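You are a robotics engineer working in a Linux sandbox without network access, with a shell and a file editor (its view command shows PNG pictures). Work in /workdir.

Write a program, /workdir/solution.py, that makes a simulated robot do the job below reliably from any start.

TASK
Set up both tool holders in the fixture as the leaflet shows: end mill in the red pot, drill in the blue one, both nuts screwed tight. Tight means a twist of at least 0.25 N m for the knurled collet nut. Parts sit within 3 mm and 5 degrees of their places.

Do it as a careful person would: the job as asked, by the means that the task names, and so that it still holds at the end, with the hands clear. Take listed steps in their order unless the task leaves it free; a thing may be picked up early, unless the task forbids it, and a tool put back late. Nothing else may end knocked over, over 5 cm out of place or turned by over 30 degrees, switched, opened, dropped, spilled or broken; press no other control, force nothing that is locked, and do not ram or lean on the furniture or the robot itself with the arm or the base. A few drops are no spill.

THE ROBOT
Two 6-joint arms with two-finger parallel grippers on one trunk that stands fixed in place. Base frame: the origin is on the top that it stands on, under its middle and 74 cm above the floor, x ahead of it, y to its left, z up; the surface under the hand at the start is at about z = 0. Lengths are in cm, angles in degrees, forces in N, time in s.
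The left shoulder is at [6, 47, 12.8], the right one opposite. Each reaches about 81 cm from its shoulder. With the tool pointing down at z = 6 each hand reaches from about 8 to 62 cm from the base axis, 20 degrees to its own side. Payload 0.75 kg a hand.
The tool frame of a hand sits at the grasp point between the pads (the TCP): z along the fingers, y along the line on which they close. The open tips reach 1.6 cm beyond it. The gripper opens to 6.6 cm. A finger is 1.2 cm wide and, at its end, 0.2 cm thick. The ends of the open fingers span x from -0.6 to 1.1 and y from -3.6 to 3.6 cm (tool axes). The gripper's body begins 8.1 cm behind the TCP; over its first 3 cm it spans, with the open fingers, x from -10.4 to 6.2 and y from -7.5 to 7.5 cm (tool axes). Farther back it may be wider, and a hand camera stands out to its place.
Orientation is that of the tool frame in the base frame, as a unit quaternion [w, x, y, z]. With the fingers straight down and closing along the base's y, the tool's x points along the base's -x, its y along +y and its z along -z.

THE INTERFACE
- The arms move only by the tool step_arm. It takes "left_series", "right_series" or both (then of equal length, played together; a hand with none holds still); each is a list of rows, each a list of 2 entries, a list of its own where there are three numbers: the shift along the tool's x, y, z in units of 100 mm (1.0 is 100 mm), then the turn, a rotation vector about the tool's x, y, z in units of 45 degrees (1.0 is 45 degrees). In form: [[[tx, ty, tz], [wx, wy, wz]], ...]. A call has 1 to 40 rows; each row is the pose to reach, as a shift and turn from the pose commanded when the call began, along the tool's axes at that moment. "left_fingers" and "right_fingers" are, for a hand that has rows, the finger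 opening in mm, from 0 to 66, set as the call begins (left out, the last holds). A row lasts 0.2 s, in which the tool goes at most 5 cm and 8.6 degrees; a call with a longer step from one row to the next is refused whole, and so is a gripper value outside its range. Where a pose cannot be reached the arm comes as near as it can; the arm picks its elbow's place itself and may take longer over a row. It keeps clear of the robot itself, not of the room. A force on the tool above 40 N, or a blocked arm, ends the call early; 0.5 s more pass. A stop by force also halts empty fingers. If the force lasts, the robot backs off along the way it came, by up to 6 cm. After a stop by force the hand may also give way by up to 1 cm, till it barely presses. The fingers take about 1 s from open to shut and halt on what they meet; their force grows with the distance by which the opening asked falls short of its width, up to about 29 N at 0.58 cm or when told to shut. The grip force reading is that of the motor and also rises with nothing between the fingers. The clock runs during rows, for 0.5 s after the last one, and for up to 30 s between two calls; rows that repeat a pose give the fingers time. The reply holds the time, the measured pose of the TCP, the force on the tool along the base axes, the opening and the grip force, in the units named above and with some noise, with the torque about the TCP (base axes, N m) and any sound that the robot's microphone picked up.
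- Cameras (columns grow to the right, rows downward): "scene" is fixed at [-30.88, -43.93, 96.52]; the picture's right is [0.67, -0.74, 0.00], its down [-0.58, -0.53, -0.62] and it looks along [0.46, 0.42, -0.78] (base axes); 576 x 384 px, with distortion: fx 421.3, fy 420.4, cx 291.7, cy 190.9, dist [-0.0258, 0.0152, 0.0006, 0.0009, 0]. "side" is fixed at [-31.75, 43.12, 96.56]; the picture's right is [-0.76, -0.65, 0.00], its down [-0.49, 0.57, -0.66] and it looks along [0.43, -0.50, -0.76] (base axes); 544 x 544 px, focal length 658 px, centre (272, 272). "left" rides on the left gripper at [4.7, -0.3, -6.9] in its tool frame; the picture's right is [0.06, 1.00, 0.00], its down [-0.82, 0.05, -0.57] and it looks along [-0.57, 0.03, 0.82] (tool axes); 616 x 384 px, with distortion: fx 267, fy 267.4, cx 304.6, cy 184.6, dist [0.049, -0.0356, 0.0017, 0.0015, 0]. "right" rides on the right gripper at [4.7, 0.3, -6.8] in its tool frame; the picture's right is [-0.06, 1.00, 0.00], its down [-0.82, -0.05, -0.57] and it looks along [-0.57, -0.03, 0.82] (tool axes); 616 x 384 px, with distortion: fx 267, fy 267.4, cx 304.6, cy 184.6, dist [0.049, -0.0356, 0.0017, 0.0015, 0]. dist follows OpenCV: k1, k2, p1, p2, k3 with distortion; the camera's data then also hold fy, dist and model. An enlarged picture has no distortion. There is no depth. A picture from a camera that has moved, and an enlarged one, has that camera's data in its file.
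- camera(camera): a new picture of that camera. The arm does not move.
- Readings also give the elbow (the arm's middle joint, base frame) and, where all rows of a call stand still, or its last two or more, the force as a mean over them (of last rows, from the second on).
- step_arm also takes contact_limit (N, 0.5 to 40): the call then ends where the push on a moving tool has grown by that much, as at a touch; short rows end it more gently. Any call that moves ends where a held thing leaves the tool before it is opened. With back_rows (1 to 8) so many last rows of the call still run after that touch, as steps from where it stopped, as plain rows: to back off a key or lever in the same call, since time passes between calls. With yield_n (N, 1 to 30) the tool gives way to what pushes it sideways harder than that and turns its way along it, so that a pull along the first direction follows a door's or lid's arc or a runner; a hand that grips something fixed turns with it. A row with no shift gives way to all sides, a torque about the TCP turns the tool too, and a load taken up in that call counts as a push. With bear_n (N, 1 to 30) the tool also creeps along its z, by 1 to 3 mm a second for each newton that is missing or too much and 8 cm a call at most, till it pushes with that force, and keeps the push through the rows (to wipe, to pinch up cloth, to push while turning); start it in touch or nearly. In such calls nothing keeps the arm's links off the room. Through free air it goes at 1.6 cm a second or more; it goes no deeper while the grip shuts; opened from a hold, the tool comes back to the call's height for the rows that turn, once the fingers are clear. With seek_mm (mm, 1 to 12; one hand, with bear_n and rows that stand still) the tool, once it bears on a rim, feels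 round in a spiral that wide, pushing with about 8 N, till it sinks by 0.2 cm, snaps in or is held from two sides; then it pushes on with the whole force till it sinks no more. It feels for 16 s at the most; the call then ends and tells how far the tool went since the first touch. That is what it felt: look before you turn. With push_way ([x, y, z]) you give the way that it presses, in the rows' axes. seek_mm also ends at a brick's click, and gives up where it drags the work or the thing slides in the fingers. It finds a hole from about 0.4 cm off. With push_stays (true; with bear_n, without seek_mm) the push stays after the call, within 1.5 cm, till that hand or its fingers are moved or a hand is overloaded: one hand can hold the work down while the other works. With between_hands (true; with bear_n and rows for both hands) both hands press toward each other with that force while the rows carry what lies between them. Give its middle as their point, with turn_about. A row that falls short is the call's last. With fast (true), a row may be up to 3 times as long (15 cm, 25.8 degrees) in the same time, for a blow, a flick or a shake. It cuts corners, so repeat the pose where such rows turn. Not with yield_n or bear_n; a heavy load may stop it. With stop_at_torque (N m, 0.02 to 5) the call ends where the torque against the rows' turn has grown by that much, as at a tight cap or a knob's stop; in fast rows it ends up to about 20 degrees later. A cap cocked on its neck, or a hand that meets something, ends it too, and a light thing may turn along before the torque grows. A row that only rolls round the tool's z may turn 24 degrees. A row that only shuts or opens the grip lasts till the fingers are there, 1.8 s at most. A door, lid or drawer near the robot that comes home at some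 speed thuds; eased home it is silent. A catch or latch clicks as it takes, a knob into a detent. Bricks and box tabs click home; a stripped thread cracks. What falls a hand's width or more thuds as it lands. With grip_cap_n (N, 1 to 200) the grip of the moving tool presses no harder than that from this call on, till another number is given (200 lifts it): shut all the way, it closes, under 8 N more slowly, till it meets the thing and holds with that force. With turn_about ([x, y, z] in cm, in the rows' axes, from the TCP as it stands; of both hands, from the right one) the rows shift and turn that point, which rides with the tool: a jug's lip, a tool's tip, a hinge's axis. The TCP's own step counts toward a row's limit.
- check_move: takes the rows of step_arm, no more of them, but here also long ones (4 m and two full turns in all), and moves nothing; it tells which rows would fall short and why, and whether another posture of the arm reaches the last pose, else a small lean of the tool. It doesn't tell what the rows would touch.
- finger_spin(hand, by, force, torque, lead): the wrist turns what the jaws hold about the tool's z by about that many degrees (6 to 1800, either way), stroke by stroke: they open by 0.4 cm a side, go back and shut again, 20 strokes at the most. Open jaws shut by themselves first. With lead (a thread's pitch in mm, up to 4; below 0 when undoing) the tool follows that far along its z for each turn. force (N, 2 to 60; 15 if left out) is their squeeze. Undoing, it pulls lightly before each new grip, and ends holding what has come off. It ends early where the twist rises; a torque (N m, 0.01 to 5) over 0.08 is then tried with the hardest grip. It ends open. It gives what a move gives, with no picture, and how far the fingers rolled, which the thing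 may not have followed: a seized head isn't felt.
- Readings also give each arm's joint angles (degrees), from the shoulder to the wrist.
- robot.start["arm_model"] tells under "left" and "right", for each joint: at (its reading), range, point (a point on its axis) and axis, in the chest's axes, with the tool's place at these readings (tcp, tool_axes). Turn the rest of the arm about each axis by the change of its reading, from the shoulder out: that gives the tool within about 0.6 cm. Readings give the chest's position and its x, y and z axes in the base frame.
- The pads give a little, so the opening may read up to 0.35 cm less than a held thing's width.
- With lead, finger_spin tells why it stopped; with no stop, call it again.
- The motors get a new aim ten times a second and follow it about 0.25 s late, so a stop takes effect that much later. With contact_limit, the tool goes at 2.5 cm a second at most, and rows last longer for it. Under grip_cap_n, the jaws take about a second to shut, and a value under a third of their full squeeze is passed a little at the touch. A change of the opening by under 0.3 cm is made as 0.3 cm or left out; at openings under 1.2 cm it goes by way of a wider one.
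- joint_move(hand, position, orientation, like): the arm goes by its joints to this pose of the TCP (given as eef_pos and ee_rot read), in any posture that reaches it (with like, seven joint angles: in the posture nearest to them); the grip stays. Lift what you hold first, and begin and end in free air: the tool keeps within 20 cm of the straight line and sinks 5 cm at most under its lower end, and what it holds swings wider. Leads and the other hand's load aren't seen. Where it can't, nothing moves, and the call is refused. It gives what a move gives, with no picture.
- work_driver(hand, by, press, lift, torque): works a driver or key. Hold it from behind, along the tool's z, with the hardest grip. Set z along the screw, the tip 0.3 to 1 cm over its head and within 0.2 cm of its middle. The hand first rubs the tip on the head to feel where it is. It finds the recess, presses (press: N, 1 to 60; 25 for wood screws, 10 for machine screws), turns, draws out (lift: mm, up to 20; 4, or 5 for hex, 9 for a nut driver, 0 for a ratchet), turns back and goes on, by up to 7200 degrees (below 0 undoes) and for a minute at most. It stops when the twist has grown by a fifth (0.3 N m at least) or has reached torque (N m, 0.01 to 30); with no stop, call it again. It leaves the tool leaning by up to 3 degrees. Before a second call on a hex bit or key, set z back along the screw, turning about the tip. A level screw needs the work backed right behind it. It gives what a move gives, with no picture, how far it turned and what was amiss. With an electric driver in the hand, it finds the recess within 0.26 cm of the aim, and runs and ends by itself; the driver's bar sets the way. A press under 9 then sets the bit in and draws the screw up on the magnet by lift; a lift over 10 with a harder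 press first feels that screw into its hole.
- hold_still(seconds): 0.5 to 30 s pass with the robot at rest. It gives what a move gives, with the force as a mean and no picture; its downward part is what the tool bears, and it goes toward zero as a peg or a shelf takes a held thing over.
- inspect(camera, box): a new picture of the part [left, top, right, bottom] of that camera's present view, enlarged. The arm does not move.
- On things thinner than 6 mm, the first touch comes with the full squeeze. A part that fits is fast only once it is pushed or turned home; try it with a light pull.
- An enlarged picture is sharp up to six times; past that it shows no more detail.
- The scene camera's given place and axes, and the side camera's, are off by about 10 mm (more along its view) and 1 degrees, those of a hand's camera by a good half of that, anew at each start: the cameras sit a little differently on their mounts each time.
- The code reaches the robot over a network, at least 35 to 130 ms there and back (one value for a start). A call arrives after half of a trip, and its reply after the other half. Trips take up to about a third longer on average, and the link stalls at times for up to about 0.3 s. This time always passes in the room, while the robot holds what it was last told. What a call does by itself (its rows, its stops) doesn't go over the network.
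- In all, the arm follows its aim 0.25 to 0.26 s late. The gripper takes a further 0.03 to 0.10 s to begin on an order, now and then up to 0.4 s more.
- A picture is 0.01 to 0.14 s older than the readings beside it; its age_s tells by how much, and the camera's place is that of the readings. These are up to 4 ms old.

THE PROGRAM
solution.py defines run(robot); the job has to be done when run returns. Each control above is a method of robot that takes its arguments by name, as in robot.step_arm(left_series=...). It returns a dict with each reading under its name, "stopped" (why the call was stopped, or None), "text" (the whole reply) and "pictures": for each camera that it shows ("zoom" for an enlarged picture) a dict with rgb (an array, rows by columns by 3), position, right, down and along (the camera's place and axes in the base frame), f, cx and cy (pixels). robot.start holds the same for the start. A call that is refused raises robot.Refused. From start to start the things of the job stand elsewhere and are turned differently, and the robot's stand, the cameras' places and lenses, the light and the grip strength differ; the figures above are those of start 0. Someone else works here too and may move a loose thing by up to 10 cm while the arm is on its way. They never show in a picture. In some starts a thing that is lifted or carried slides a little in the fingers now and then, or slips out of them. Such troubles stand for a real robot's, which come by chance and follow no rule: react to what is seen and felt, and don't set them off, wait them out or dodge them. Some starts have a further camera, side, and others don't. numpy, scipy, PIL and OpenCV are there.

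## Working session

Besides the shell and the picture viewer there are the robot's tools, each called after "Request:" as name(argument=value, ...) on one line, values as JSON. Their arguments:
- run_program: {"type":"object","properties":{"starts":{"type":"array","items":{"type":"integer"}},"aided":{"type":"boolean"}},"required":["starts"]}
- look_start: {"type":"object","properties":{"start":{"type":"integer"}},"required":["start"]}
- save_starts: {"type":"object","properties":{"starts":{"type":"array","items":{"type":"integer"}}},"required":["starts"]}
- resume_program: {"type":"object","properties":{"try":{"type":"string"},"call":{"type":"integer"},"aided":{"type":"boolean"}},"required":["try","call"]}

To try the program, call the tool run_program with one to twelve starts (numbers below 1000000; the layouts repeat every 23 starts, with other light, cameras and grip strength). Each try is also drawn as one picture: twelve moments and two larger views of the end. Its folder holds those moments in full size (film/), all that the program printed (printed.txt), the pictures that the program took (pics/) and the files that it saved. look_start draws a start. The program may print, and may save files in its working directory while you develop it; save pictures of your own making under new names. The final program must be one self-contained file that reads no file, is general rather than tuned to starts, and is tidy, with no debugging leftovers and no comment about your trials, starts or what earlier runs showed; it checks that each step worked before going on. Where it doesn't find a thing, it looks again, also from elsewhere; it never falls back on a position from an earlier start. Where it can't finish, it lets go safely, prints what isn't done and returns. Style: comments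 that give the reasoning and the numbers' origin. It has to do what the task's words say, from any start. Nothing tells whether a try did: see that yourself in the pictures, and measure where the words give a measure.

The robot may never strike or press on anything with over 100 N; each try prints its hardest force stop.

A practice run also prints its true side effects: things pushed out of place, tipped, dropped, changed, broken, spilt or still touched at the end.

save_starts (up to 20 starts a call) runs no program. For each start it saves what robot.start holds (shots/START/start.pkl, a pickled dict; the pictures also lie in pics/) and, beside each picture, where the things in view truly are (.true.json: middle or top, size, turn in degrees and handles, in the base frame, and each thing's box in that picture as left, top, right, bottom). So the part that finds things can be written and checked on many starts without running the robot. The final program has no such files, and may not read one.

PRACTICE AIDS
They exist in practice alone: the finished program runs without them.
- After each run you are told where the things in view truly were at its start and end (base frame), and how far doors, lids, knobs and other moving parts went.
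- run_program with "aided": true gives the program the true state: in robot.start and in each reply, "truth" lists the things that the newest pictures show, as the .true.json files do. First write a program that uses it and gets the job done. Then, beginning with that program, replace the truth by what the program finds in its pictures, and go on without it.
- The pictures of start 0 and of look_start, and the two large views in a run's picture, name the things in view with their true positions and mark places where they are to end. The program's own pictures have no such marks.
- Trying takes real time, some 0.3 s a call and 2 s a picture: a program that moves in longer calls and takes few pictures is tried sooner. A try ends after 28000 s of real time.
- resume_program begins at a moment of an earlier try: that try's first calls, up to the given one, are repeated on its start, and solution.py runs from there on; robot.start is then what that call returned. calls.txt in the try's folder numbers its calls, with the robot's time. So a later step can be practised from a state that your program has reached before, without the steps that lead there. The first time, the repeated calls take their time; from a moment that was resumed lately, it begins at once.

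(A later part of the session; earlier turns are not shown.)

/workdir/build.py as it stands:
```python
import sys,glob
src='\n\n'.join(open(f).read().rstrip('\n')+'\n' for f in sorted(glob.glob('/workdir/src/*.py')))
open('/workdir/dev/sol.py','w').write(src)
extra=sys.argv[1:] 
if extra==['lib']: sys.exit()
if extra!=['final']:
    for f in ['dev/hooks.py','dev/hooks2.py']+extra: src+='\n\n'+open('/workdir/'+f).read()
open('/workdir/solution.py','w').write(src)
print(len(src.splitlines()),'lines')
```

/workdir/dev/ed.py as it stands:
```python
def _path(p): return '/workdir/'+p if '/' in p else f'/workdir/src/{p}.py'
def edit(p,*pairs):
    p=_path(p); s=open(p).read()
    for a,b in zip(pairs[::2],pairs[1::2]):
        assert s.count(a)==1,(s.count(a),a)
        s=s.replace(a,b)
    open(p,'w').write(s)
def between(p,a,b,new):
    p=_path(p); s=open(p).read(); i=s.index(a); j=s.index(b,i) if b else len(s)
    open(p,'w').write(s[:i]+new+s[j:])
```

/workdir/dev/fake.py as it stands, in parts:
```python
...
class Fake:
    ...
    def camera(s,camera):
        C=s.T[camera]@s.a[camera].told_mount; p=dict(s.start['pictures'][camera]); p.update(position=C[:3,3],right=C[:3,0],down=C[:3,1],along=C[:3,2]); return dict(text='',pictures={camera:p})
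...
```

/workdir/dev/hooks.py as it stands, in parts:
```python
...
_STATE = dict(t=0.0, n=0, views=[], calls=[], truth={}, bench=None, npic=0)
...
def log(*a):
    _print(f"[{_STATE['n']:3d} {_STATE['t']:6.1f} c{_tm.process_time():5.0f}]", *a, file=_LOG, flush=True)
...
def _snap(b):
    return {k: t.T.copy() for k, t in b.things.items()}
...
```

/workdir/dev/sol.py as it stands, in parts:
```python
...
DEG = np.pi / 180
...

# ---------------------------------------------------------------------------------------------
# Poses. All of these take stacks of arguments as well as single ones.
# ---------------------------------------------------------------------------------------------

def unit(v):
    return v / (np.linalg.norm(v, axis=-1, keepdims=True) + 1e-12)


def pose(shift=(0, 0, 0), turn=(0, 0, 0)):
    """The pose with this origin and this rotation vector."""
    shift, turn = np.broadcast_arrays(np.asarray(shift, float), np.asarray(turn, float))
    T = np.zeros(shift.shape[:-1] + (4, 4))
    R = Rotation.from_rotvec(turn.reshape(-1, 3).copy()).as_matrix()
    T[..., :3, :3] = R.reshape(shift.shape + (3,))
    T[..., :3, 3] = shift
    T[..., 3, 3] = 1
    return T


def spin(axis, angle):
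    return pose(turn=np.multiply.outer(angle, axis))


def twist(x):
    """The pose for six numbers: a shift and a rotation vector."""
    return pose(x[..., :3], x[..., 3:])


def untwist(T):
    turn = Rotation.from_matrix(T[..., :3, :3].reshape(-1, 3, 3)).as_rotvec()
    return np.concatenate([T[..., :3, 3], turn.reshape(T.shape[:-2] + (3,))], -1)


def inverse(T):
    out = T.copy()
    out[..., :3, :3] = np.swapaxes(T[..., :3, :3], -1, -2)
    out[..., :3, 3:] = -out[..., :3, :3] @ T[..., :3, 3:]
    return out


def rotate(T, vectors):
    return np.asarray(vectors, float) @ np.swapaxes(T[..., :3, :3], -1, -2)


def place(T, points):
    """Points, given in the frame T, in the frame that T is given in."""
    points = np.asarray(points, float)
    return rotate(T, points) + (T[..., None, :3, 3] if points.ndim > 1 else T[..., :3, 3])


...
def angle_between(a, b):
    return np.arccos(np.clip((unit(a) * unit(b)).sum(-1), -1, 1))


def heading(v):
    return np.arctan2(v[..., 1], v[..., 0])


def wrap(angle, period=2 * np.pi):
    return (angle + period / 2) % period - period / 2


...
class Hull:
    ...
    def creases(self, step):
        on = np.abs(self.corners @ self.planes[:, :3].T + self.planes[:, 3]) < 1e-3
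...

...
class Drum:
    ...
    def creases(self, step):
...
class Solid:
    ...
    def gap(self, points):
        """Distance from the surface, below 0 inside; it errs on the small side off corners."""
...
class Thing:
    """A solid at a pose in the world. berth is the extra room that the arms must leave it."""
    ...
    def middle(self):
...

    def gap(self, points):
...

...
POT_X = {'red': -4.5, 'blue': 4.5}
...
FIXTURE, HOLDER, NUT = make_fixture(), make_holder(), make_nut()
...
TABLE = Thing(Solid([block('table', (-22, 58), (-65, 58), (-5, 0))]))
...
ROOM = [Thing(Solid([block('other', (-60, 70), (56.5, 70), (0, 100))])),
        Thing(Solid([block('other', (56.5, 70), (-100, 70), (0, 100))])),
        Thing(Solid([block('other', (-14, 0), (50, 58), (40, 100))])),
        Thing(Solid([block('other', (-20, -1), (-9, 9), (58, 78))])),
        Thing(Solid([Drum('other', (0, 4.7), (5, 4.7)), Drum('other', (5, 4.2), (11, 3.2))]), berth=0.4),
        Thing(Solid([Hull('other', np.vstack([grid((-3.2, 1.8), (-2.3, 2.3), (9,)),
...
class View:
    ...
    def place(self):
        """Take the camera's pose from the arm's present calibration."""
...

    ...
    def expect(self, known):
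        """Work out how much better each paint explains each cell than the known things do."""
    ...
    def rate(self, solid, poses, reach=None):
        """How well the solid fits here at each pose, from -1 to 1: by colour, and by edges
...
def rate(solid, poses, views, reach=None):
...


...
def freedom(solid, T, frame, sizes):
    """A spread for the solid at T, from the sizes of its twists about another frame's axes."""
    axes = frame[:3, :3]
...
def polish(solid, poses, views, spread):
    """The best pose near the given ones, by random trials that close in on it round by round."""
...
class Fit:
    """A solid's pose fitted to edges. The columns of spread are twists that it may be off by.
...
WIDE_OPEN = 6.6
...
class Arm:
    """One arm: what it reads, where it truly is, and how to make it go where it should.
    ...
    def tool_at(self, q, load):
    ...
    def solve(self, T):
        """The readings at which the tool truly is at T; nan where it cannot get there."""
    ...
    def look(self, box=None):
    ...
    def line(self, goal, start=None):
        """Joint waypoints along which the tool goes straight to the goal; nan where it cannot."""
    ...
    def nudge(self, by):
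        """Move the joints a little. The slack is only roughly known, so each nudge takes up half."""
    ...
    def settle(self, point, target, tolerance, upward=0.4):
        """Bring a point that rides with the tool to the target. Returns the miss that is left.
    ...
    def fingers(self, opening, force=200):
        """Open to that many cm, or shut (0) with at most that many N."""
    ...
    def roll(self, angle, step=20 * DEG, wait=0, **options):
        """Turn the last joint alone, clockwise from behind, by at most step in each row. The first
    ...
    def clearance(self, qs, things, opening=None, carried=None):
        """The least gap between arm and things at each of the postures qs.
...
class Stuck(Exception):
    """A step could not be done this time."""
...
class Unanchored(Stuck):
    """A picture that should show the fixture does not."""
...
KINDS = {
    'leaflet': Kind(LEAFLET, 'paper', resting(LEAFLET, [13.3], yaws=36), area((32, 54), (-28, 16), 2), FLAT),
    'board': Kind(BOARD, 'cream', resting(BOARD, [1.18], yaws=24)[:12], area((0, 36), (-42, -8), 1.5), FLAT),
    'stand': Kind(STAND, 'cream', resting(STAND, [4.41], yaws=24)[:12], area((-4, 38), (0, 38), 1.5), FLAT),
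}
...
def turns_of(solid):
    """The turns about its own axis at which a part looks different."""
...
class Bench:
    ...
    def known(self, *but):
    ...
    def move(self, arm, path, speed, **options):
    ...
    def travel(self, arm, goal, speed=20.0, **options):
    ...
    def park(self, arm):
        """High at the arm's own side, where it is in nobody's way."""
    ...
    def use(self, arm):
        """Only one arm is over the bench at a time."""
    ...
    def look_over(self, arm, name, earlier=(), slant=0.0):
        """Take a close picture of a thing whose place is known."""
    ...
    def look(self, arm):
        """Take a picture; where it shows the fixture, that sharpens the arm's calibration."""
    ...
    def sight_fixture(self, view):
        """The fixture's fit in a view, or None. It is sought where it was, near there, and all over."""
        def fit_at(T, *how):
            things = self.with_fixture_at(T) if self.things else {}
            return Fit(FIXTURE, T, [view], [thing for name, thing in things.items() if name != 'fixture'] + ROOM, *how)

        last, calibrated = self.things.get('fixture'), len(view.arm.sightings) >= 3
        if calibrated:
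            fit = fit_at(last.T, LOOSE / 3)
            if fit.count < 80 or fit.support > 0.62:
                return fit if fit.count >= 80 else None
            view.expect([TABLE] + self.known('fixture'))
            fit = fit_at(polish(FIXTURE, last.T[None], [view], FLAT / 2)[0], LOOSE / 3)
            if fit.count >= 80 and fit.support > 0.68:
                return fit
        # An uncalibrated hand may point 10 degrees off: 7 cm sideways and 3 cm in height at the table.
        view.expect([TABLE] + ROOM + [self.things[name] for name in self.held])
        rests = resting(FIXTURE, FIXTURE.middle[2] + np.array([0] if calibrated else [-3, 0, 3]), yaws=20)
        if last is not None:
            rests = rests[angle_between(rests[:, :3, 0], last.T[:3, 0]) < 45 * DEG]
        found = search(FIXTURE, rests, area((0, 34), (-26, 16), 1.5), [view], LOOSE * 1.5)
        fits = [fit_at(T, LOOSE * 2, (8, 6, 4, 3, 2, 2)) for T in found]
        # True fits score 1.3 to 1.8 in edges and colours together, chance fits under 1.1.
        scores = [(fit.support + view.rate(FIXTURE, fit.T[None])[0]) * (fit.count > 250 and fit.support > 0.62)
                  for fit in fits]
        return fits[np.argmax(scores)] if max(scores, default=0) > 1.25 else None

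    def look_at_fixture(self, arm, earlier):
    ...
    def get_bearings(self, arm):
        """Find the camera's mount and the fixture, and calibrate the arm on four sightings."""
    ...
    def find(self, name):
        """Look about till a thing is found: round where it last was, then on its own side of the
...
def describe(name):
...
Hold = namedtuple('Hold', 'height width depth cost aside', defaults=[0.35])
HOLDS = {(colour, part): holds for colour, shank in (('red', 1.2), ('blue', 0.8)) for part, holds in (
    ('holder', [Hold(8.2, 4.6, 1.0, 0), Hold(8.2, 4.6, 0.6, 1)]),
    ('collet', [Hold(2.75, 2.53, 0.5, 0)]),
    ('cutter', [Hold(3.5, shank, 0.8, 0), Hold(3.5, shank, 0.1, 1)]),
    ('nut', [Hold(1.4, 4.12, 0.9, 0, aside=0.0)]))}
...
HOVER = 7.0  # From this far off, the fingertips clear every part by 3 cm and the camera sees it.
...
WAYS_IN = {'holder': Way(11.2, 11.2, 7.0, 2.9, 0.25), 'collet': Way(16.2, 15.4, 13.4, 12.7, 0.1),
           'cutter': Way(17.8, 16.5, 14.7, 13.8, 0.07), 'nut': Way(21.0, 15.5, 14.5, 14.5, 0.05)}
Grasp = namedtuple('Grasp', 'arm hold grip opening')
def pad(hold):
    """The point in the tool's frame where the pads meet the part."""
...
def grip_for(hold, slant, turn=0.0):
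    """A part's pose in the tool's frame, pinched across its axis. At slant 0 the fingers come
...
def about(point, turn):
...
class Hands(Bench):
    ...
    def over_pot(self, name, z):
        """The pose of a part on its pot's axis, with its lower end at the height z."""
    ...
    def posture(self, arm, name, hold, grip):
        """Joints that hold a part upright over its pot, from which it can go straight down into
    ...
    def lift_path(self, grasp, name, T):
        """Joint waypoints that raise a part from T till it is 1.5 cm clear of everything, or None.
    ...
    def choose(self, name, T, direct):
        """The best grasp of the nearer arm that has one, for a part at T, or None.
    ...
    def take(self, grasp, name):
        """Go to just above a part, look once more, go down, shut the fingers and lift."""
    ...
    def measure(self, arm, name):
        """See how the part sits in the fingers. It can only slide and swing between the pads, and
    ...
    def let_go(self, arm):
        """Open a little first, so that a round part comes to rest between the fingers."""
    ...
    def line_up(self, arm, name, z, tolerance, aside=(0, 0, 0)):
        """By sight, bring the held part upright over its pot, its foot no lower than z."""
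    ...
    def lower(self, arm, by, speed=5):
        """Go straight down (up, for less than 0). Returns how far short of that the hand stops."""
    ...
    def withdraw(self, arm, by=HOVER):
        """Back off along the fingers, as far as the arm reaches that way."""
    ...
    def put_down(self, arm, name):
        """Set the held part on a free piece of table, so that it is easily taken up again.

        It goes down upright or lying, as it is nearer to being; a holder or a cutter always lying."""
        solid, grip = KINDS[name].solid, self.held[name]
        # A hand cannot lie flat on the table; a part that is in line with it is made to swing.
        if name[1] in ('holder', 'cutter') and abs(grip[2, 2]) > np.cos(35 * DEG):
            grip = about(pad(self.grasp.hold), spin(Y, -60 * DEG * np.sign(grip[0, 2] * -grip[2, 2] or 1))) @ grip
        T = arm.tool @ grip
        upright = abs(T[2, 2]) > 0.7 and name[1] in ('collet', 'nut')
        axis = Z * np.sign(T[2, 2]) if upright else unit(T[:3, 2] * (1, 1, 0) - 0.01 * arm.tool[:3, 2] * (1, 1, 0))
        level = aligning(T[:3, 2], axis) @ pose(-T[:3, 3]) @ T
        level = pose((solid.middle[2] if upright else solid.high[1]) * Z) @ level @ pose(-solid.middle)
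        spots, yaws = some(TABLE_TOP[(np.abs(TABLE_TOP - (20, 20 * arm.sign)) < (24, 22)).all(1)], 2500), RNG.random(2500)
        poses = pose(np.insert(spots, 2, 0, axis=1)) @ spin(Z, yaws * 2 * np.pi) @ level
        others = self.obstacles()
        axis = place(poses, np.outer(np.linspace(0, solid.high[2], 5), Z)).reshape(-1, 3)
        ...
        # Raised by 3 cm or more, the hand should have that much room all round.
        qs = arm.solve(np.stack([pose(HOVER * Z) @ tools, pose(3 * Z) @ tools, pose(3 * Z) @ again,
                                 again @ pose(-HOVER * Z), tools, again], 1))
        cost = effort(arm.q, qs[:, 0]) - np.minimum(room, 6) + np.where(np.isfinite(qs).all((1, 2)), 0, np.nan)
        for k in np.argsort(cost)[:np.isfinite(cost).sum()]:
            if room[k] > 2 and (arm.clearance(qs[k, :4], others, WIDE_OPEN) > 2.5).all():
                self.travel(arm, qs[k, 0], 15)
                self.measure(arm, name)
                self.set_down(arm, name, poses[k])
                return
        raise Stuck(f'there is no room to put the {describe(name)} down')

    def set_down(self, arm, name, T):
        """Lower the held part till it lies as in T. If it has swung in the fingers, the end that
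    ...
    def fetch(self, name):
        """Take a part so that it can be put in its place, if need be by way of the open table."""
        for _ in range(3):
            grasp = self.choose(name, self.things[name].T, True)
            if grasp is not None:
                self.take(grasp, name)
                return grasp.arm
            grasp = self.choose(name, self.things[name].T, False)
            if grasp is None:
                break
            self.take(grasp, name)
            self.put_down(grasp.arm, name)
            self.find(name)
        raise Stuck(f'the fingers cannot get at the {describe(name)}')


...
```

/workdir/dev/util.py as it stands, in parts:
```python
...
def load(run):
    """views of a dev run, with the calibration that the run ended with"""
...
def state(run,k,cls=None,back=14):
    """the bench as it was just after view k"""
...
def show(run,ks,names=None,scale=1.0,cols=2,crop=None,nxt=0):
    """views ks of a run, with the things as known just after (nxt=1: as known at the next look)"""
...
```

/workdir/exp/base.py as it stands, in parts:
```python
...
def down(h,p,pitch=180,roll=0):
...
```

```bash
cd /workdir/dev; cat > /tmp/e3.py <<'E'
import sys; sys.path.insert(0,'/workdir/dev')
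from ed import *
edit('60_hands','''        if name[1] in ('holder', 'cutter') and abs(grip[2, 2]) > np.cos(35 * DEG):
            grip = about(pad(self.grasp.hold), spin(Y, -60 * DEG * np.sign(grip[0, 2] * -grip[2, 2] or 1))) @ grip
''','''        slant = np.arctan2(-grip[0, 2], -grip[2, 2])
        if name[1] in ('holder', 'cutter') and abs(slant) < 35 * DEG:
            grip = about(pad(self.grasp.hold), spin(Y, np.copysign(65 * DEG, slant) - slant)) @ grip
''',
'''                self.set_down(arm, name, poses[k])
                return
''','''                self.set_down(arm, name, poses[k])
                return
''')
edit('50_bench','''            if fit.count < 80 or fit.support > 0.62:
                return fit if fit.count >= 80 else None
''','''            if fit.count < 60 or fit.support > 0.62:
                return fit if fit.count >= 60 else None
''')
open('/workdir/src/70_job.py','w').write('''# ---------------------------------------------------------------------------------------------
# The job.
# ---------------------------------------------------------------------------------------------

# Heights of a part's lower end over the table when it is in place, and the highest at which it
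# counts as put in: a holder may still rest on the keys, a nut on the start of its thread.
SEATS = {'holder': (1.9, 3.1), 'collet': (12.6, 12.95), 'cutter': (11.4, 12.0), 'nut': (13.8, 15.1)}
BY_NOSE, BY_KNURL = Hold(11.9, 3.2, 1.2, 0), Hold(1.0, 4.12, 0.9, 0, aside=0.0)
TIGHT = 0.4  # N m: the 0.25 that is asked for, and the wrist's friction, which the reading includes.


class Job(Hands):
    """done lists the parts that were seen to be in place, tight the nuts that were felt to be so."""

    def __init__(self, robot):
        super().__init__(robot)
        self.done, self.tight = [], []

    # -- checking -----------------------------------------------------------------------------

    def height(self, name):
        return self.things[name].T[2, 3]

    def off_axis(self, name):
        return np.linalg.norm((self.things[name].middle - self.over_pot(name, 0)[:3, 3])[:2])

    def stands(self, name, highest):
        """Whether a part, as last seen, is upright on its pot's axis and no higher than that."""
        upright = angle_between(self.things[name].T[:3, 2], Z) < 9 * DEG
        return upright and self.off_axis(name) < 0.7 and self.height(name) < highest

    def inspect(self, name):
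        """Look at a part's pot from two sides. True if the part is in it."""
        solid, (lowest, highest) = KINDS[name].solid, SEATS[name[1]]
        thing = self.things[name] = Thing(solid, self.over_pot(name, min(self.height(name), highest)))
        if solid is HOLDER:
            views = self.look_down_on(name)
        else:
            views = [self.look_over(self.use(self.right), name, (), 30 * DEG)]
            views.append(self.look_over(self.right, name, views, 30 * DEG))
        others = self.known(name)
        for view in views:
            view.place()
            view.expect([TABLE] + others)
        poses = np.array([self.over_pot(name, z) for z in np.arange(lowest - 0.3, highest + 2.5, 0.1)])
        spread = np.diag([0.15, 0.15, 0.1, 0.03, 0.03, 0.06])
        guess, _ = polish(solid, poses[np.argsort(-rate(solid, poses, views, 5))[:4]], views, spread)
        # A holder's slots have few edges, so each turn is given a fit of its own.
        fits = [Fit(solid, T, views, others, spread, (4, 2, 2)) for T in guess @ turns_of(solid)]
        fit = max(fits, key=lambda fit: fit.count * (fit.support - 0.35))
        thing.T = fit.T
        # A holder is much of a colour with the pot behind it; the other parts stand out.
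        coloured = solid is HOLDER or agreement(solid, fit.T, views, KINDS[name].mark) > 0.2
        return fit.support > 0.5 and coloured and self.stands(name, highest)

    def look_down_on(self, name):
        """Two pictures from above a pot, a quarter turn apart: one of them shows a holder's slot."""
        views, tools = [], self.turning_plan(name, BY_NOSE, np.arange(0, 360, 15) * DEG, 90 * DEG)[1]
        for tool in tools[[0, -1]]:
            self.travel(self.right, self.right.solve(tool @ pose(-HOVER * Z)), opening=WIDE_OPEN)
            views.append(self.look(self.right))
        return views

    # -- putting parts in ---------------------------------------------------------------------

    def lower_to(self, name, z, speed, most=0.9):
        """Lower the held part till its foot is at z. Returns how far short of that it stops.

        Slack in the joints accounts for up to 0.6 cm. What lands on a rim stops shorter still,
        and the soft arm then presses with some 10 N a centimetre."""
        arm = self.grasp.arm
        short = self.lower(arm, (arm.tool @ self.held[name])[2, 3] - z, speed)
        if short > most:
            raise Stuck(f'the {describe(name)} did not go in')
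        return short

    def insert(self, name):
        """Carry the held part over its pot, line it up, feel and see that it enters, and let go."""
        arm, way = self.grasp.arm, WAYS_IN[name[1]]
        q = self.posture(arm, name, self.grasp.hold, self.held[name])[0]
        if q is None:
            self.put_down(arm, name)
            raise Stuck(f'the {describe(name)} cannot be held over its pot like that')
        self.travel(arm, q, 15)
        self.line_up(arm, name, way.over, 0.25)
        if way.near < way.over:
            self.lower_to(name, way.near, 3)
            # A cutter has about a millimetre of play. After misses, the aim goes out on a spiral.
            aside = rotate(spin(Z, 2.4 * self.misses), 0.09 * np.sqrt(self.misses) * X)
            self.line_up(arm, name, way.near, way.tolerance, aside)
        self.lower_to(name, way.entered, 2)
        if way.home < way.entered:
            self.lower_to(name, way.home, 3, 1.4)
        self.measure(arm, name)
        if not self.stands(name, way.home + 1.6):
            raise Stuck(f'the {describe(name)} has not gone in straight')
        self.let_go(arm)
        self.withdraw(arm)

    # -- turning ------------------------------------------------------------------------------

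    def turning_plan(self, name, hold, ends, sweep):
        """Poses of the right hand, from above on a part in its pot, along a clockwise sweep that
        ends at the best of these angles to the keys; and before them the room that the arm has."""
        arm, plans = self.use(self.right), []
        others = [thing for key, thing in self.things.items() if key[0] != name[0]] + ROOM
        for end in ends:
            turns = spin(Z, end + np.linspace(sweep, 0, 14))
            tools = self.over_pot(name, self.height(name)) @ turns @ inverse(grip_for(hold, 0))
            qs = arm.solve(np.concatenate([[tools[0] @ pose(-HOVER * Z)], tools]))
            if np.isfinite(qs).all() and np.abs(np.diff(qs, axis=0)).max() < 40 * DEG:
                room = arm.clearance(qs, others, hold.width + 1.4).min()
                plans.append((np.abs(qs[:, 5]).max() - 3 * min(room, 1.5), room, tools))
        if not plans:
            raise Stuck(f'the right hand cannot turn the {describe(name)}')
        return min(plans, key=lambda plan: plan[0])[1:]

    def reach_round(self, name, hold, tool):
        """Bring the right hand's open fingers down round a part in its pot."""
        arm, fixture = self.right, self.things['fixture'].T
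        self.grasp = Grasp(arm, hold, grip_for(hold, 0), hold.width + 1.4)
        self.travel(arm, arm.solve(tool @ pose(-HOVER * Z)), opening=self.grasp.opening)
        if not self.look(arm).anchored:
            raise Unanchored('the fixture is not to be seen where it was')
        if np.abs(self.things['fixture'].T - fixture).max() > 0.1:
            raise Stuck('the fixture has moved')
        self.move(arm, arm.line(tool), 5, free=False)
        if arm.settle(pad(hold), place(tool, pad(hold)), 0.08) > 0.3:
            raise Stuck(f'the fingers did not get down to the {describe(name)}')

    def seat_holder(self, name):
        """Lift a holder off the keys, turn its slots over them and set it down.

        The slots have 1 mm of play, the taper on the keys 2.5 mm: merely twisted, a holder catches
        on one key and wedges. So the pads close across the slots and centre it."""
        arm, thing = self.right, self.things[name]
        off = wrap(heading((inverse(self.over_pot(name, 0)) @ thing.T)[:3, 0]), np.pi)
        tools = self.turning_plan(name, BY_NOSE, (0, np.pi), off)[1]
        self.reach_round(name, BY_NOSE, tools[0])
        self.grip(self.grasp, name)
        self.move(arm, arm.solve(pose(0.7 * Z) @ np.concatenate([tools[:1], tools])), 5, free=False)
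        view = self.look(arm)
        hinge = view.tool @ pose(pad(BY_NOSE))
        spread = freedom(HOLDER, thing.T, hinge, np.array([0.15, 0.03, 0.15, 0.01, 3 * DEG, 3 * DEG]))
        T = Fit(HOLDER, thing.T, [view], self.known(name), spread).T
        self.held[name] = inverse(view.tool) @ T
        arm.nudge(np.eye(6)[5] * wrap(heading((inverse(self.over_pot(name, 0)) @ T)[:3, 0]), np.pi))
        self.lower_to(name, 3.1, 2)
        slots = 7.3  # Their lower end, over the holder's foot.
        arm.settle(place(self.held[name], slots * Z), self.over_pot(name, 3.1 + slots)[:3, 3], 0.04, 0.05)
        # If it lands on the keys after all, small twists to and fro find the slots.
        if self.lower_to(name, SEATS['holder'][0] - 0.1, 2, np.inf) > 0.5:
            for turn in (5, -10, 13, -16, 8):
                arm.roll(turn * DEG, 2 * DEG)
                if (arm.tool @ self.held[name])[2, 3] < 2.2:
                    break
        thing.T = arm.tool @ self.held[name]
        self.let_go(arm)
        self.withdraw(arm)

    def tighten(self, name):
        """Screw a nut down, stroke by stroke. Its thread is 7 mm long, with a pitch of 1.5 mm.

        A stop on torque acts 0.3 s late and the fixture is loose, so the strokes are slow."""
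        arm = self.right
        for sweep in np.array([234, 180, 130, 80]) * DEG:
            room, tools = self.turning_plan(name, BY_KNURL, np.arange(0, 360, 15) * DEG, sweep)
            if room > 0.8:
                break
        self.reach_round(name, BY_KNURL, tools[0])
        start = arm.q[5]
        for _ in range(int(7 * 2 * np.pi / sweep)):
            arm.fingers(0, 14)
            if abs(arm.opening - BY_KNURL.width) > 0.25:
                raise Stuck(f'the fingers missed the {describe(name)}')
            arm.roll(sweep, 6.5 * DEG, stop_at_torque=0.15)
            if arm.reply['stopped'] and self.twist_home(arm):
                self.tight.append(name)
                break
            arm.roll(start - arm.q[5], wait=3, opening=self.grasp.opening)
            if arm.settle(pad(BY_KNURL), place(tools[0], pad(BY_KNURL)), 0.12) > 0.4:
                raise Stuck(f'the hand has strayed from the {describe(name)}')
        arm.fingers(self.grasp.opening)
        self.withdraw(arm)

    def twist_home(self, arm):
        """With the hardest grip, turn on a degree at a time. True once the twist is enough."""
        arm.fingers(0)
        return any(arm.roll(1 * DEG) > TIGHT for _ in range(12))

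    # -- keeping on ---------------------------------------------------------------------------

    def get_clear(self):
        """Lift what is held away from all else, and see how it sits; or take empty fingers away."""
        arm = self.active
        for name in list(self.held):
            arm.fingers(0)
            T = self.things[name].T = arm.tool @ self.held[name]
            skin = place(T, KINDS[name].solid.creases[:, :3])
            if min(thing.gap(skin).min() for thing in self.known(name) + [TABLE]) < 1.2:
                path = self.lift_path(self.grasp._replace(grip=self.held[name]), name, T)
                if arm.opening > 0.5 * self.grasp.hold.width and path is not None:
                    self.move(arm, path, 5, free=False)
            self.measure(arm, name)
        if self.grasp and not self.held and arm.clearance(arm.q[None], self.known())[0] < 1.5:
            arm.fingers(max(self.grasp.opening, arm.opening))
            self.withdraw(arm)

    def recover(self, name, trouble):
        """After a step has failed, get clear and look again at whatever is in doubt."""
        self.get_clear()
        if isinstance(trouble, Unanchored):
            views = []
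            while len(views) < 3 and not any(view.anchored for view in views):
                views.append(self.look_at_fixture(self.active, views))
        if self.held and self.misses >= (10 if name[1] == 'cutter' else 4):
            self.put_down(self.active, name)
        if not self.held and (name not in self.things or self.off_axis(name) > 4):
            self.find(name)

    def advance(self, name):
        """Take the next step with a part."""
        if name not in self.things:
            return self.find(name)
        if name in self.held:
            return self.insert(name)
        if self.off_axis(name) < 4:
            if not self.inspect(name):
                self.find(name)
            elif name[1] == 'holder' and self.height(name) > 2.2:
                return self.seat_holder(name)
            elif name[1] == 'nut' and name not in self.tight:
                return self.tighten(name)
            else:
                return self.done.append(name)
        return self.fetch(name)

    def install(self, name):
        """Keep on with a part till it is seen to be in place, or seems beyond saving."""
        self.failures, trouble = 0, None
        for _ in range(24):
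            try:
                if trouble:
                    self.recover(name, trouble)
                trouble = self.advance(name)
            except Stuck as error:
                print(error)
                trouble, self.failures, self.misses = error, self.failures + (not self.held), self.misses + 1
            if name in self.done or isinstance(trouble, Lost):
                break
        self.free_hand()

    def free_hand(self):
        """Put down what is still held."""
        for _ in range(3):
            with suppress(Stuck):
                self.get_clear()
                for name in list(self.held):
                    self.put_down(self.active, name)
                return

    def survey(self):
        """Calibrate both arms, and find everything before anything is touched."""
        for arm in (self.right, self.left):
            self.get_bearings(self.use(arm))
        parts = [(colour, part) for part in ('collet', 'cutter', 'nut') for colour in POT_X]
        for name in ['leaflet', 'stand', ('red', 'holder'), ('blue', 'holder'), 'board'] + parts:
            with suppress(Stuck):
                self.find(name)

    def assemble(self):
        """The leaflet's steps in their order. The left arm reaches the farther pot first, while
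        the nearer one is still empty. The holders are alike, so the handier one goes first."""
        colours = sorted(POT_X, key=lambda colour: self.over_pot((colour,), 0)[1, 3])
        first, second = ((colour, 'holder') for colour in colours)
        if first in self.things and second in self.things and self.choose(first, self.things[first].T, True) is None:
            self.things[first], self.things[second] = self.things[second], self.things[first]
        for part in SEATS:
            for colour in colours:
                if not self.held:
                    self.install((colour, part))
            colours = [colour for colour in colours if (colour, part) in self.done]


def run(robot):
    job = Job(robot)
    try:
        job.survey()
        job.assemble()
    except (Stuck, robot.Refused) as trouble:
        print(trouble)
    with suppress(robot.Refused):
        job.free_hand()
        for arm in (job.right, job.left):
            with suppress(Stuck):
                job.park(arm)
    missing = [describe(name) for name in product(POT_X, SEATS) if name not in job.done]
    print('Not done: ' + ', '.join(missing) if missing else 'Both tool holders are set up.')
''')
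E
python3 /tmp/e3.py; cat > hooks2.py <<'E'
def _P(T): return f'{T[:3,3]} tilt {angle_between(T[:3,2],Z)/DEG:.1f}'
def _trace(cls, name, show):
    f = getattr(cls, name)
    def g(s, *a, **k):
        r = f(s, *a, **k)
        try: log(name, show(s, r, *a, **k))
        except Exception as e: log(name, 'show failed', repr(e))
        return r
    setattr(cls, name, g)
def _grip(g): return f'foot {g[:3,3]} slant {np.arctan2(-g[0,2],-g[2,2])/DEG:.1f} side {np.arcsin(g[1,2])/DEG:.1f}'
_trace(Hands, 'choose', lambda s, g, n, T, d: f'{n} {d} ' + ('None' if g is None else f'{g.arm.side} {tuple(g.hold)[:3]} open {g.opening:.1f} {_grip(g.grip)}'))
_trace(Hands, 'confirm', lambda s, r, v, n: f"{r} {_P(s.things[n].T)} {_STATE['fit']} {_truth_near(s, n)}")
_trace(Hands, 'measure', lambda s, r, a, n, *x: f"{_grip(s.held[n])} | {_P(s.things[n].T)} {'MOVED' if s.grasp.grip is s.held[n] else ''} w {a.opening} {_truth_near(s, n)}")
_trace(Hands, 'lower', lambda s, r, a, by, *x: f"{by:.2f} short {r:.2f} tcp {a.tool[:3,3]} F {a.reply[a.side+'_ft_force']}")
_trace(Arm, 'settle', lambda a, r, p, t, *x: f"{r:.2f} miss {t-place(a.tool,p)} n {_STATE.pop('nudges',0)}")
_trace(Arm, 'nudge', lambda a, r, by: (_STATE.update(nudges=_STATE.get('nudges',0)+1), f'  go by {by/DEG} way {a.way} tcp {a.tool[:3,3]}')[1])
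_trace(Bench, 'shift_fixture', lambda s, r, T: f"{T[:2,3]} {heading(T[:3,0])/DEG:.1f} TRUE {truth_of('fixture')}")
_trace(Bench, 'find', lambda s, r, n: f"{n} {s.things[n].middle} {_P(s.things[n].T)}")
_trace(Hands, 'put_down', lambda s, r, a, n: f"{n} {_P(s.things[n].T)}")
_trace(Job, 'turning_plan', lambda s, r, n, h, e, sw: f"room {r[0]:.1f} sweep {sw/DEG:.0f}")
_trace(Arm, 'fingers', lambda a, r, *x: f"{np.round(x,1)} -> {a.opening} {a.squeeze} z {a.tool[2,3]:.2f}")
def _word(n): return {'holder': 'holder', 'collet': n[0] + ' collet', 'cutter': {'red': 'mill', 'blue': 'drill'}[n[0]], 'nut': 'nut'}[n[1]]
def _truth_near(s, n):
    c = truth_of(_word(n))
    if not c: return ''
    t = min(c, key=lambda t: np.linalg.norm(t[0] - s.things[n].middle))
    return f"TRUE d {t[0] - s.things[n].middle} tilt {t[1]}"
def _truth_in(s, n):
    tr = _STATE['views'][-1]['truth']
    if not tr: return ''
    fx = [t for t in tr if 'fixture' in t['name']]; c = [t for t in tr if _word(n) in t['name']]
    if not c or not fx: return 'not in truth'
    p = s.over_pot(n, 0)[:3, 3]
    t = min(c, key=lambda t: np.linalg.norm(np.array(t['centre'][:2]) - p[:2]))
    return f"TRUE foot {t['centre'][2] - KINDS[n].solid.middle[2]:.1f} off {np.linalg.norm(np.array(t['centre'][:2]) - p[:2]):.1f} tilt {t['tilt']} yaw {wrap(t['yaw'] - fx[0]['yaw'], 180):.0f} fix {fx[0]['centre'][:2]} {fx[0]['yaw']}"
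_agree = agreement
def agreement(*a):
    _STATE['agree'] = _agree(*a); return _STATE['agree']
def _insp(s, r, n):
    T = inverse(s.over_pot(n, 0)) @ s.things[n].T
    return f"{n} {r} {_P(T)} yaw {wrap(heading(T[:3,0]),np.pi)/DEG:.0f} {_STATE['fit']} ag {_STATE.pop('agree', 9):.2f} {_truth_in(s, n)}"
_trace(Job, 'inspect', _insp)
def _rolled(a, r, an, *x, **k):
    t = ''
    if _STATE.get('roll_truth') and an > 0:
        reply = a.reply; a.robot.camera(camera='scene'); p = a.tool[:3, 3]
        t = [(x['centre'], x['tilt'], x['yaw']) for x in _STATE['last_truth'] or () if 'fixture' in x['name'] or 'nut' in x['name'] and np.linalg.norm(x['centre'] - p) < 4]
    return f"{an/DEG:.0f} twist {r:.2f} lag {(a.aim[5]-a.q[5])/DEG:.1f} tcp {a.tool[:3,3]} roll {a.q[5]/DEG:.1f} w {a.opening} {a.squeeze} F {np.array(a.reply[a.side+'_ft_force']).round()} {t}"
_trace(Arm, 'roll', _rolled)
def print(*a):
    log('PRINT', *a)
    if _STATE.get('echo') or str(a[0])[:4] in ('Not ', 'Both'): _print(*a)
_follow = Arm.follow
def _arm_follow(s, path, speed=20.0, free=True, **k):
    r = _follow(s, path, speed, free, **k); e = s.tool[:3, 3] - s.tool_at(np.asarray(path)[-1], s.load)[:3, 3]
    log('  go', s.side[0], 'v', speed, 'tcp', s.tool[:3, 3], 'err', e, 'dq', (s.q - np.asarray(path)[-1]) / DEG, 'F', np.array(s.reply[s.side + '_ft_force']).round(), 'M', s.reply[s.side + '_moment'][2])
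    return r
Arm.follow = _arm_follow
def _after(cls, name):
    f = getattr(cls, name)
    def g(s, *a, **k):
        r = f(s, *a, **k); _STATE['views'][-1]['after'] = _snap(s); _STATE['views'][-1]['held'] = dict(s.held); return r
    setattr(cls, name, g)
for _n in ('confirm', 'measure', 'inspect'): _after(Job, _n)
def checkpoint(b, label):
    arms = {a.side: {k: v for k, v in a.__dict__.items() if k not in ('robot', 'first_view')} for a in (b.left, b.right)}
    for d in arms.values(): d['reply'] = {k: v for k, v in d['reply'].items() if k != 'pictures'}
    _pk.dump(dict(arms=arms, things=_snap(b), held=b.held, n=_STATE['n'], active=b.active.side, first={r['side']: r for r in _STATE['views'][:2]},
                  grasp=b.grasp and b.grasp._replace(arm=b.grasp.arm.side)._asdict() | dict(hold=tuple(b.grasp.hold))), open(f'cp_{label}.pkl', 'wb'))
    log('CHECKPOINT', label, 'call', _STATE['n'])
def restore(robot, run, label):
    C = _pk.load(open(f'/workdir/runs/{run}/cp_{label}.pkl', 'rb'))
    pics = {k: dict(r['meta'], rgb=cv2.imdecode(r['png'], 1)) for k, r in C['first'].items()}
    robot.start = dict(robot.start, pictures=pics); b = Job(robot); _STATE['n'] = C['n']
    for a in (b.left, b.right): a.__dict__.update(C['arms'][a.side]); a.first_view.__dict__.pop('cover', None)
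    b.things = {k: Thing(FIXTURE if k == 'fixture' else KINDS[k].solid, T) for k, T in C['things'].items()}
    b.held, b.active = C['held'], getattr(b, C['active'])
    if C['grasp']: g = C['grasp']; b.grasp = Grasp(getattr(b, g['arm']), Hold(*g['hold']), g['grip'], g['opening'])
    return b
def truth_of(word):
    return [(np.array(t['centre']), t['tilt'], t['yaw']) for t in _STATE['views'][-1]['truth'] or () if word in t['name']]
_install = Job.install
def _job_install(s, n):
    checkpoint(s, n[0] + '_' + n[1]); _install(s, n)
Job.install = _job_install
E
cat > x_dev.py <<'E'
_STATE.update(limit=1700, roll_truth=True)
E
cd ..; python3 build.py dev/x_dev.py; python3 build.py lib; python3 -m pyflakes dev/sol.py 2>/dev/null | head; cat dev/fake.py | head -80
```

```text
2296 lines
# kinematic stand-in for the robot: checks that the planning code runs; pictures are the start's
import pickle,numpy as np,sys,os
class Fake:
    class Refused(Exception): pass
    def __init__(s,S,start):
        s.S=S; s.start=pickle.load(open(f'/workdir/shots/{start}/start.pkl','rb')); s.r=dict(s.start)
        s.a={h:S.Arm(s,h) for h in('left','right')}; s.T={h:a.nominal(a.q) for h,a in s.a.items()}
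    def step_arm(s,**kw):
        S=s.S
        for h,a in s.a.items():
            if h+'_series' in kw:
                P=s.T[h]@S.twist(np.array(kw[h+'_series']).reshape(-1,6)*np.repeat([10,np.pi/4],3)); A=np.concatenate([s.T[h][None],P]); d=S.untwist(S.inverse(A[:-1])@A[1:])
                assert np.linalg.norm(d[:,:3],axis=1).max()<5 and np.linalg.norm(d[:,3:],axis=1).max()<8.6*S.DEG
                s.T[h]=P[-1]; q=S.joint_angles(S.inverse(a.shoulder)@P[-1])/S.DEG*np.where([1,0,0,1,0,1],-a.sign,1)
                s.r[h+'_joint angles']=np.insert(q,2,0).round(1); s.r[h+'_eef_pos']=P[-1][:3,3]; s.r[h+'_ee_rot']=np.roll(S.Rotation.from_matrix(P[-1][:3,:3]).as_quat(),1); s.r['time']+=.2*len(P)+.5
        return dict(s.r)
    def camera(s,camera):
        C=s.T[camera]@s.a[camera].told_mount; p=dict(s.start['pictures'][camera]); p.update(position=C[:3,3],right=C[:3,0],down=C[:3,1],along=C[:3,2]); return dict(text='',pictures={camera:p})
if __name__=='__main__':
    sys.path.insert(0,'/workdir'); os.makedirs('/tmp/f',exist_ok=True); os.chdir('/tmp/f'); import solution as S
    S.run(Fake(S,int(sys.argv[1]))); print(open('log.txt').read()[-3000:])
```

```bash
cd /workdir/dev; cat > /tmp/e4.py <<'E'
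import sys; sys.path.insert(0,'/workdir/dev')
from ed import *
edit('70_job',"                trouble = self.advance(name)\n","                self.advance(name)\n                trouble = None\n",
"            if name in self.done or isinstance(trouble, Lost):","            if name in self.done or isinstance(trouble, Lost) or self.failures > 6:",
"key=lambda colour: self.over_pot((colour,), 0)[1, 3])","key=lambda colour: -np.linalg.norm(\n            (self.over_pot((colour,), 0) - self.left.shoulder)[:3, 3]))",
'''                self.tight.append(name)
                break
''','''                self.tight.append(name)
                break
''',
'''        arm.fingers(self.grasp.opening)
        self.withdraw(arm)

    def twist_home''','''        arm.fingers(self.grasp.opening)
        self.withdraw(arm)
        if name not in self.tight:
            raise Stuck(f'the {describe(name)} does not get tight')

    def twist_home''')
edit('60_hands','''                self.take(grasp, name)
                return grasp.arm
''','''                return self.take(grasp, name)
''')
E
python3 /tmp/e4.py; cd ..; python3 build.py dev/x_dev.py; python3 build.py lib; cd dev; cat > t34.py <<'E'
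# smoke test of measure on recorded views
from util import *
import time
h,R=state('023_start13',3,cls=Job,back=1)
for k in (4,5,9,10,11,12,13,14,40,41):
    h,R=state('023_start13',k,cls=Job,back=1); v=h.views[-1]; r=R['views'][k]
    if r['load']==0: continue
    n=min((n for n in h.things if not isinstance(n,str)),key=lambda n:np.linalg.norm(h.things[n].middle-v.tool[:3,3]))
    hold=HOLDS[n][0]; g=grip_for(hold,0); g=inverse(v.tool)@h.things[n].T
    h.held={n:g}; h.grasp=Grasp(v.arm,hold,g,3); h.look=lambda arm:v
    t=time.time(); h.measure(v.arm,n); g2=h.held[n]
    print(k,n,g[:3,3],g2[:3,3],np.arctan2(-g2[0,2],-g2[2,2])/DEG,h.grasp.grip is g2,f'{time.time()-t:.1f}s')
E
python3 t34.py
```

```text
2299 lines
4 ('blue', 'cutter') [ 0.22 -0.    4.31] [0.2  0.01 4.46] -0.7717694542019206 False 0.6s
5 ('blue', 'cutter') [0.21 0.01 4.45] [0.19 0.03 4.54] -0.8551288954505906 False 0.4s
9 ('blue', 'cutter') [0.37 0.04 4.31] [0.26 0.01 4.63] 1.726895857618997 True 0.4s
10 ('blue', 'cutter') [0.36 0.04 4.35] [1.86 0.01 3.7 ] 32.30644339868704 True 0.4s
11 ('blue', 'cutter') [ 0.3  -0.01  4.29] [1.88 0.   3.77] 33.93559112388225 True 0.4s
12 ('blue', 'cutter') [ 0.3  -0.01  4.24] [2.   0.01 3.69] 35.39939977033527 True 0.4s
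13 ('blue', 'cutter') [ 0.42 -0.02  4.34] [2.17 0.03 3.57] 38.17520600966108 True 0.5s
14 ('blue', 'cutter') [ 0.31 -0.01  4.37] [1.87 0.   3.75] 33.491695640400856 True 0.4s
40 ('blue', 'nut') [-0.13  0.01  2.06] [-0.13  0.01  2.05] -0.7446355292852245 False 0.6s
41 ('blue', 'nut') [-0.11  0.02  2.06] [-0.05  0.01  1.94] 1.1052715971455047 False 0.4s
```

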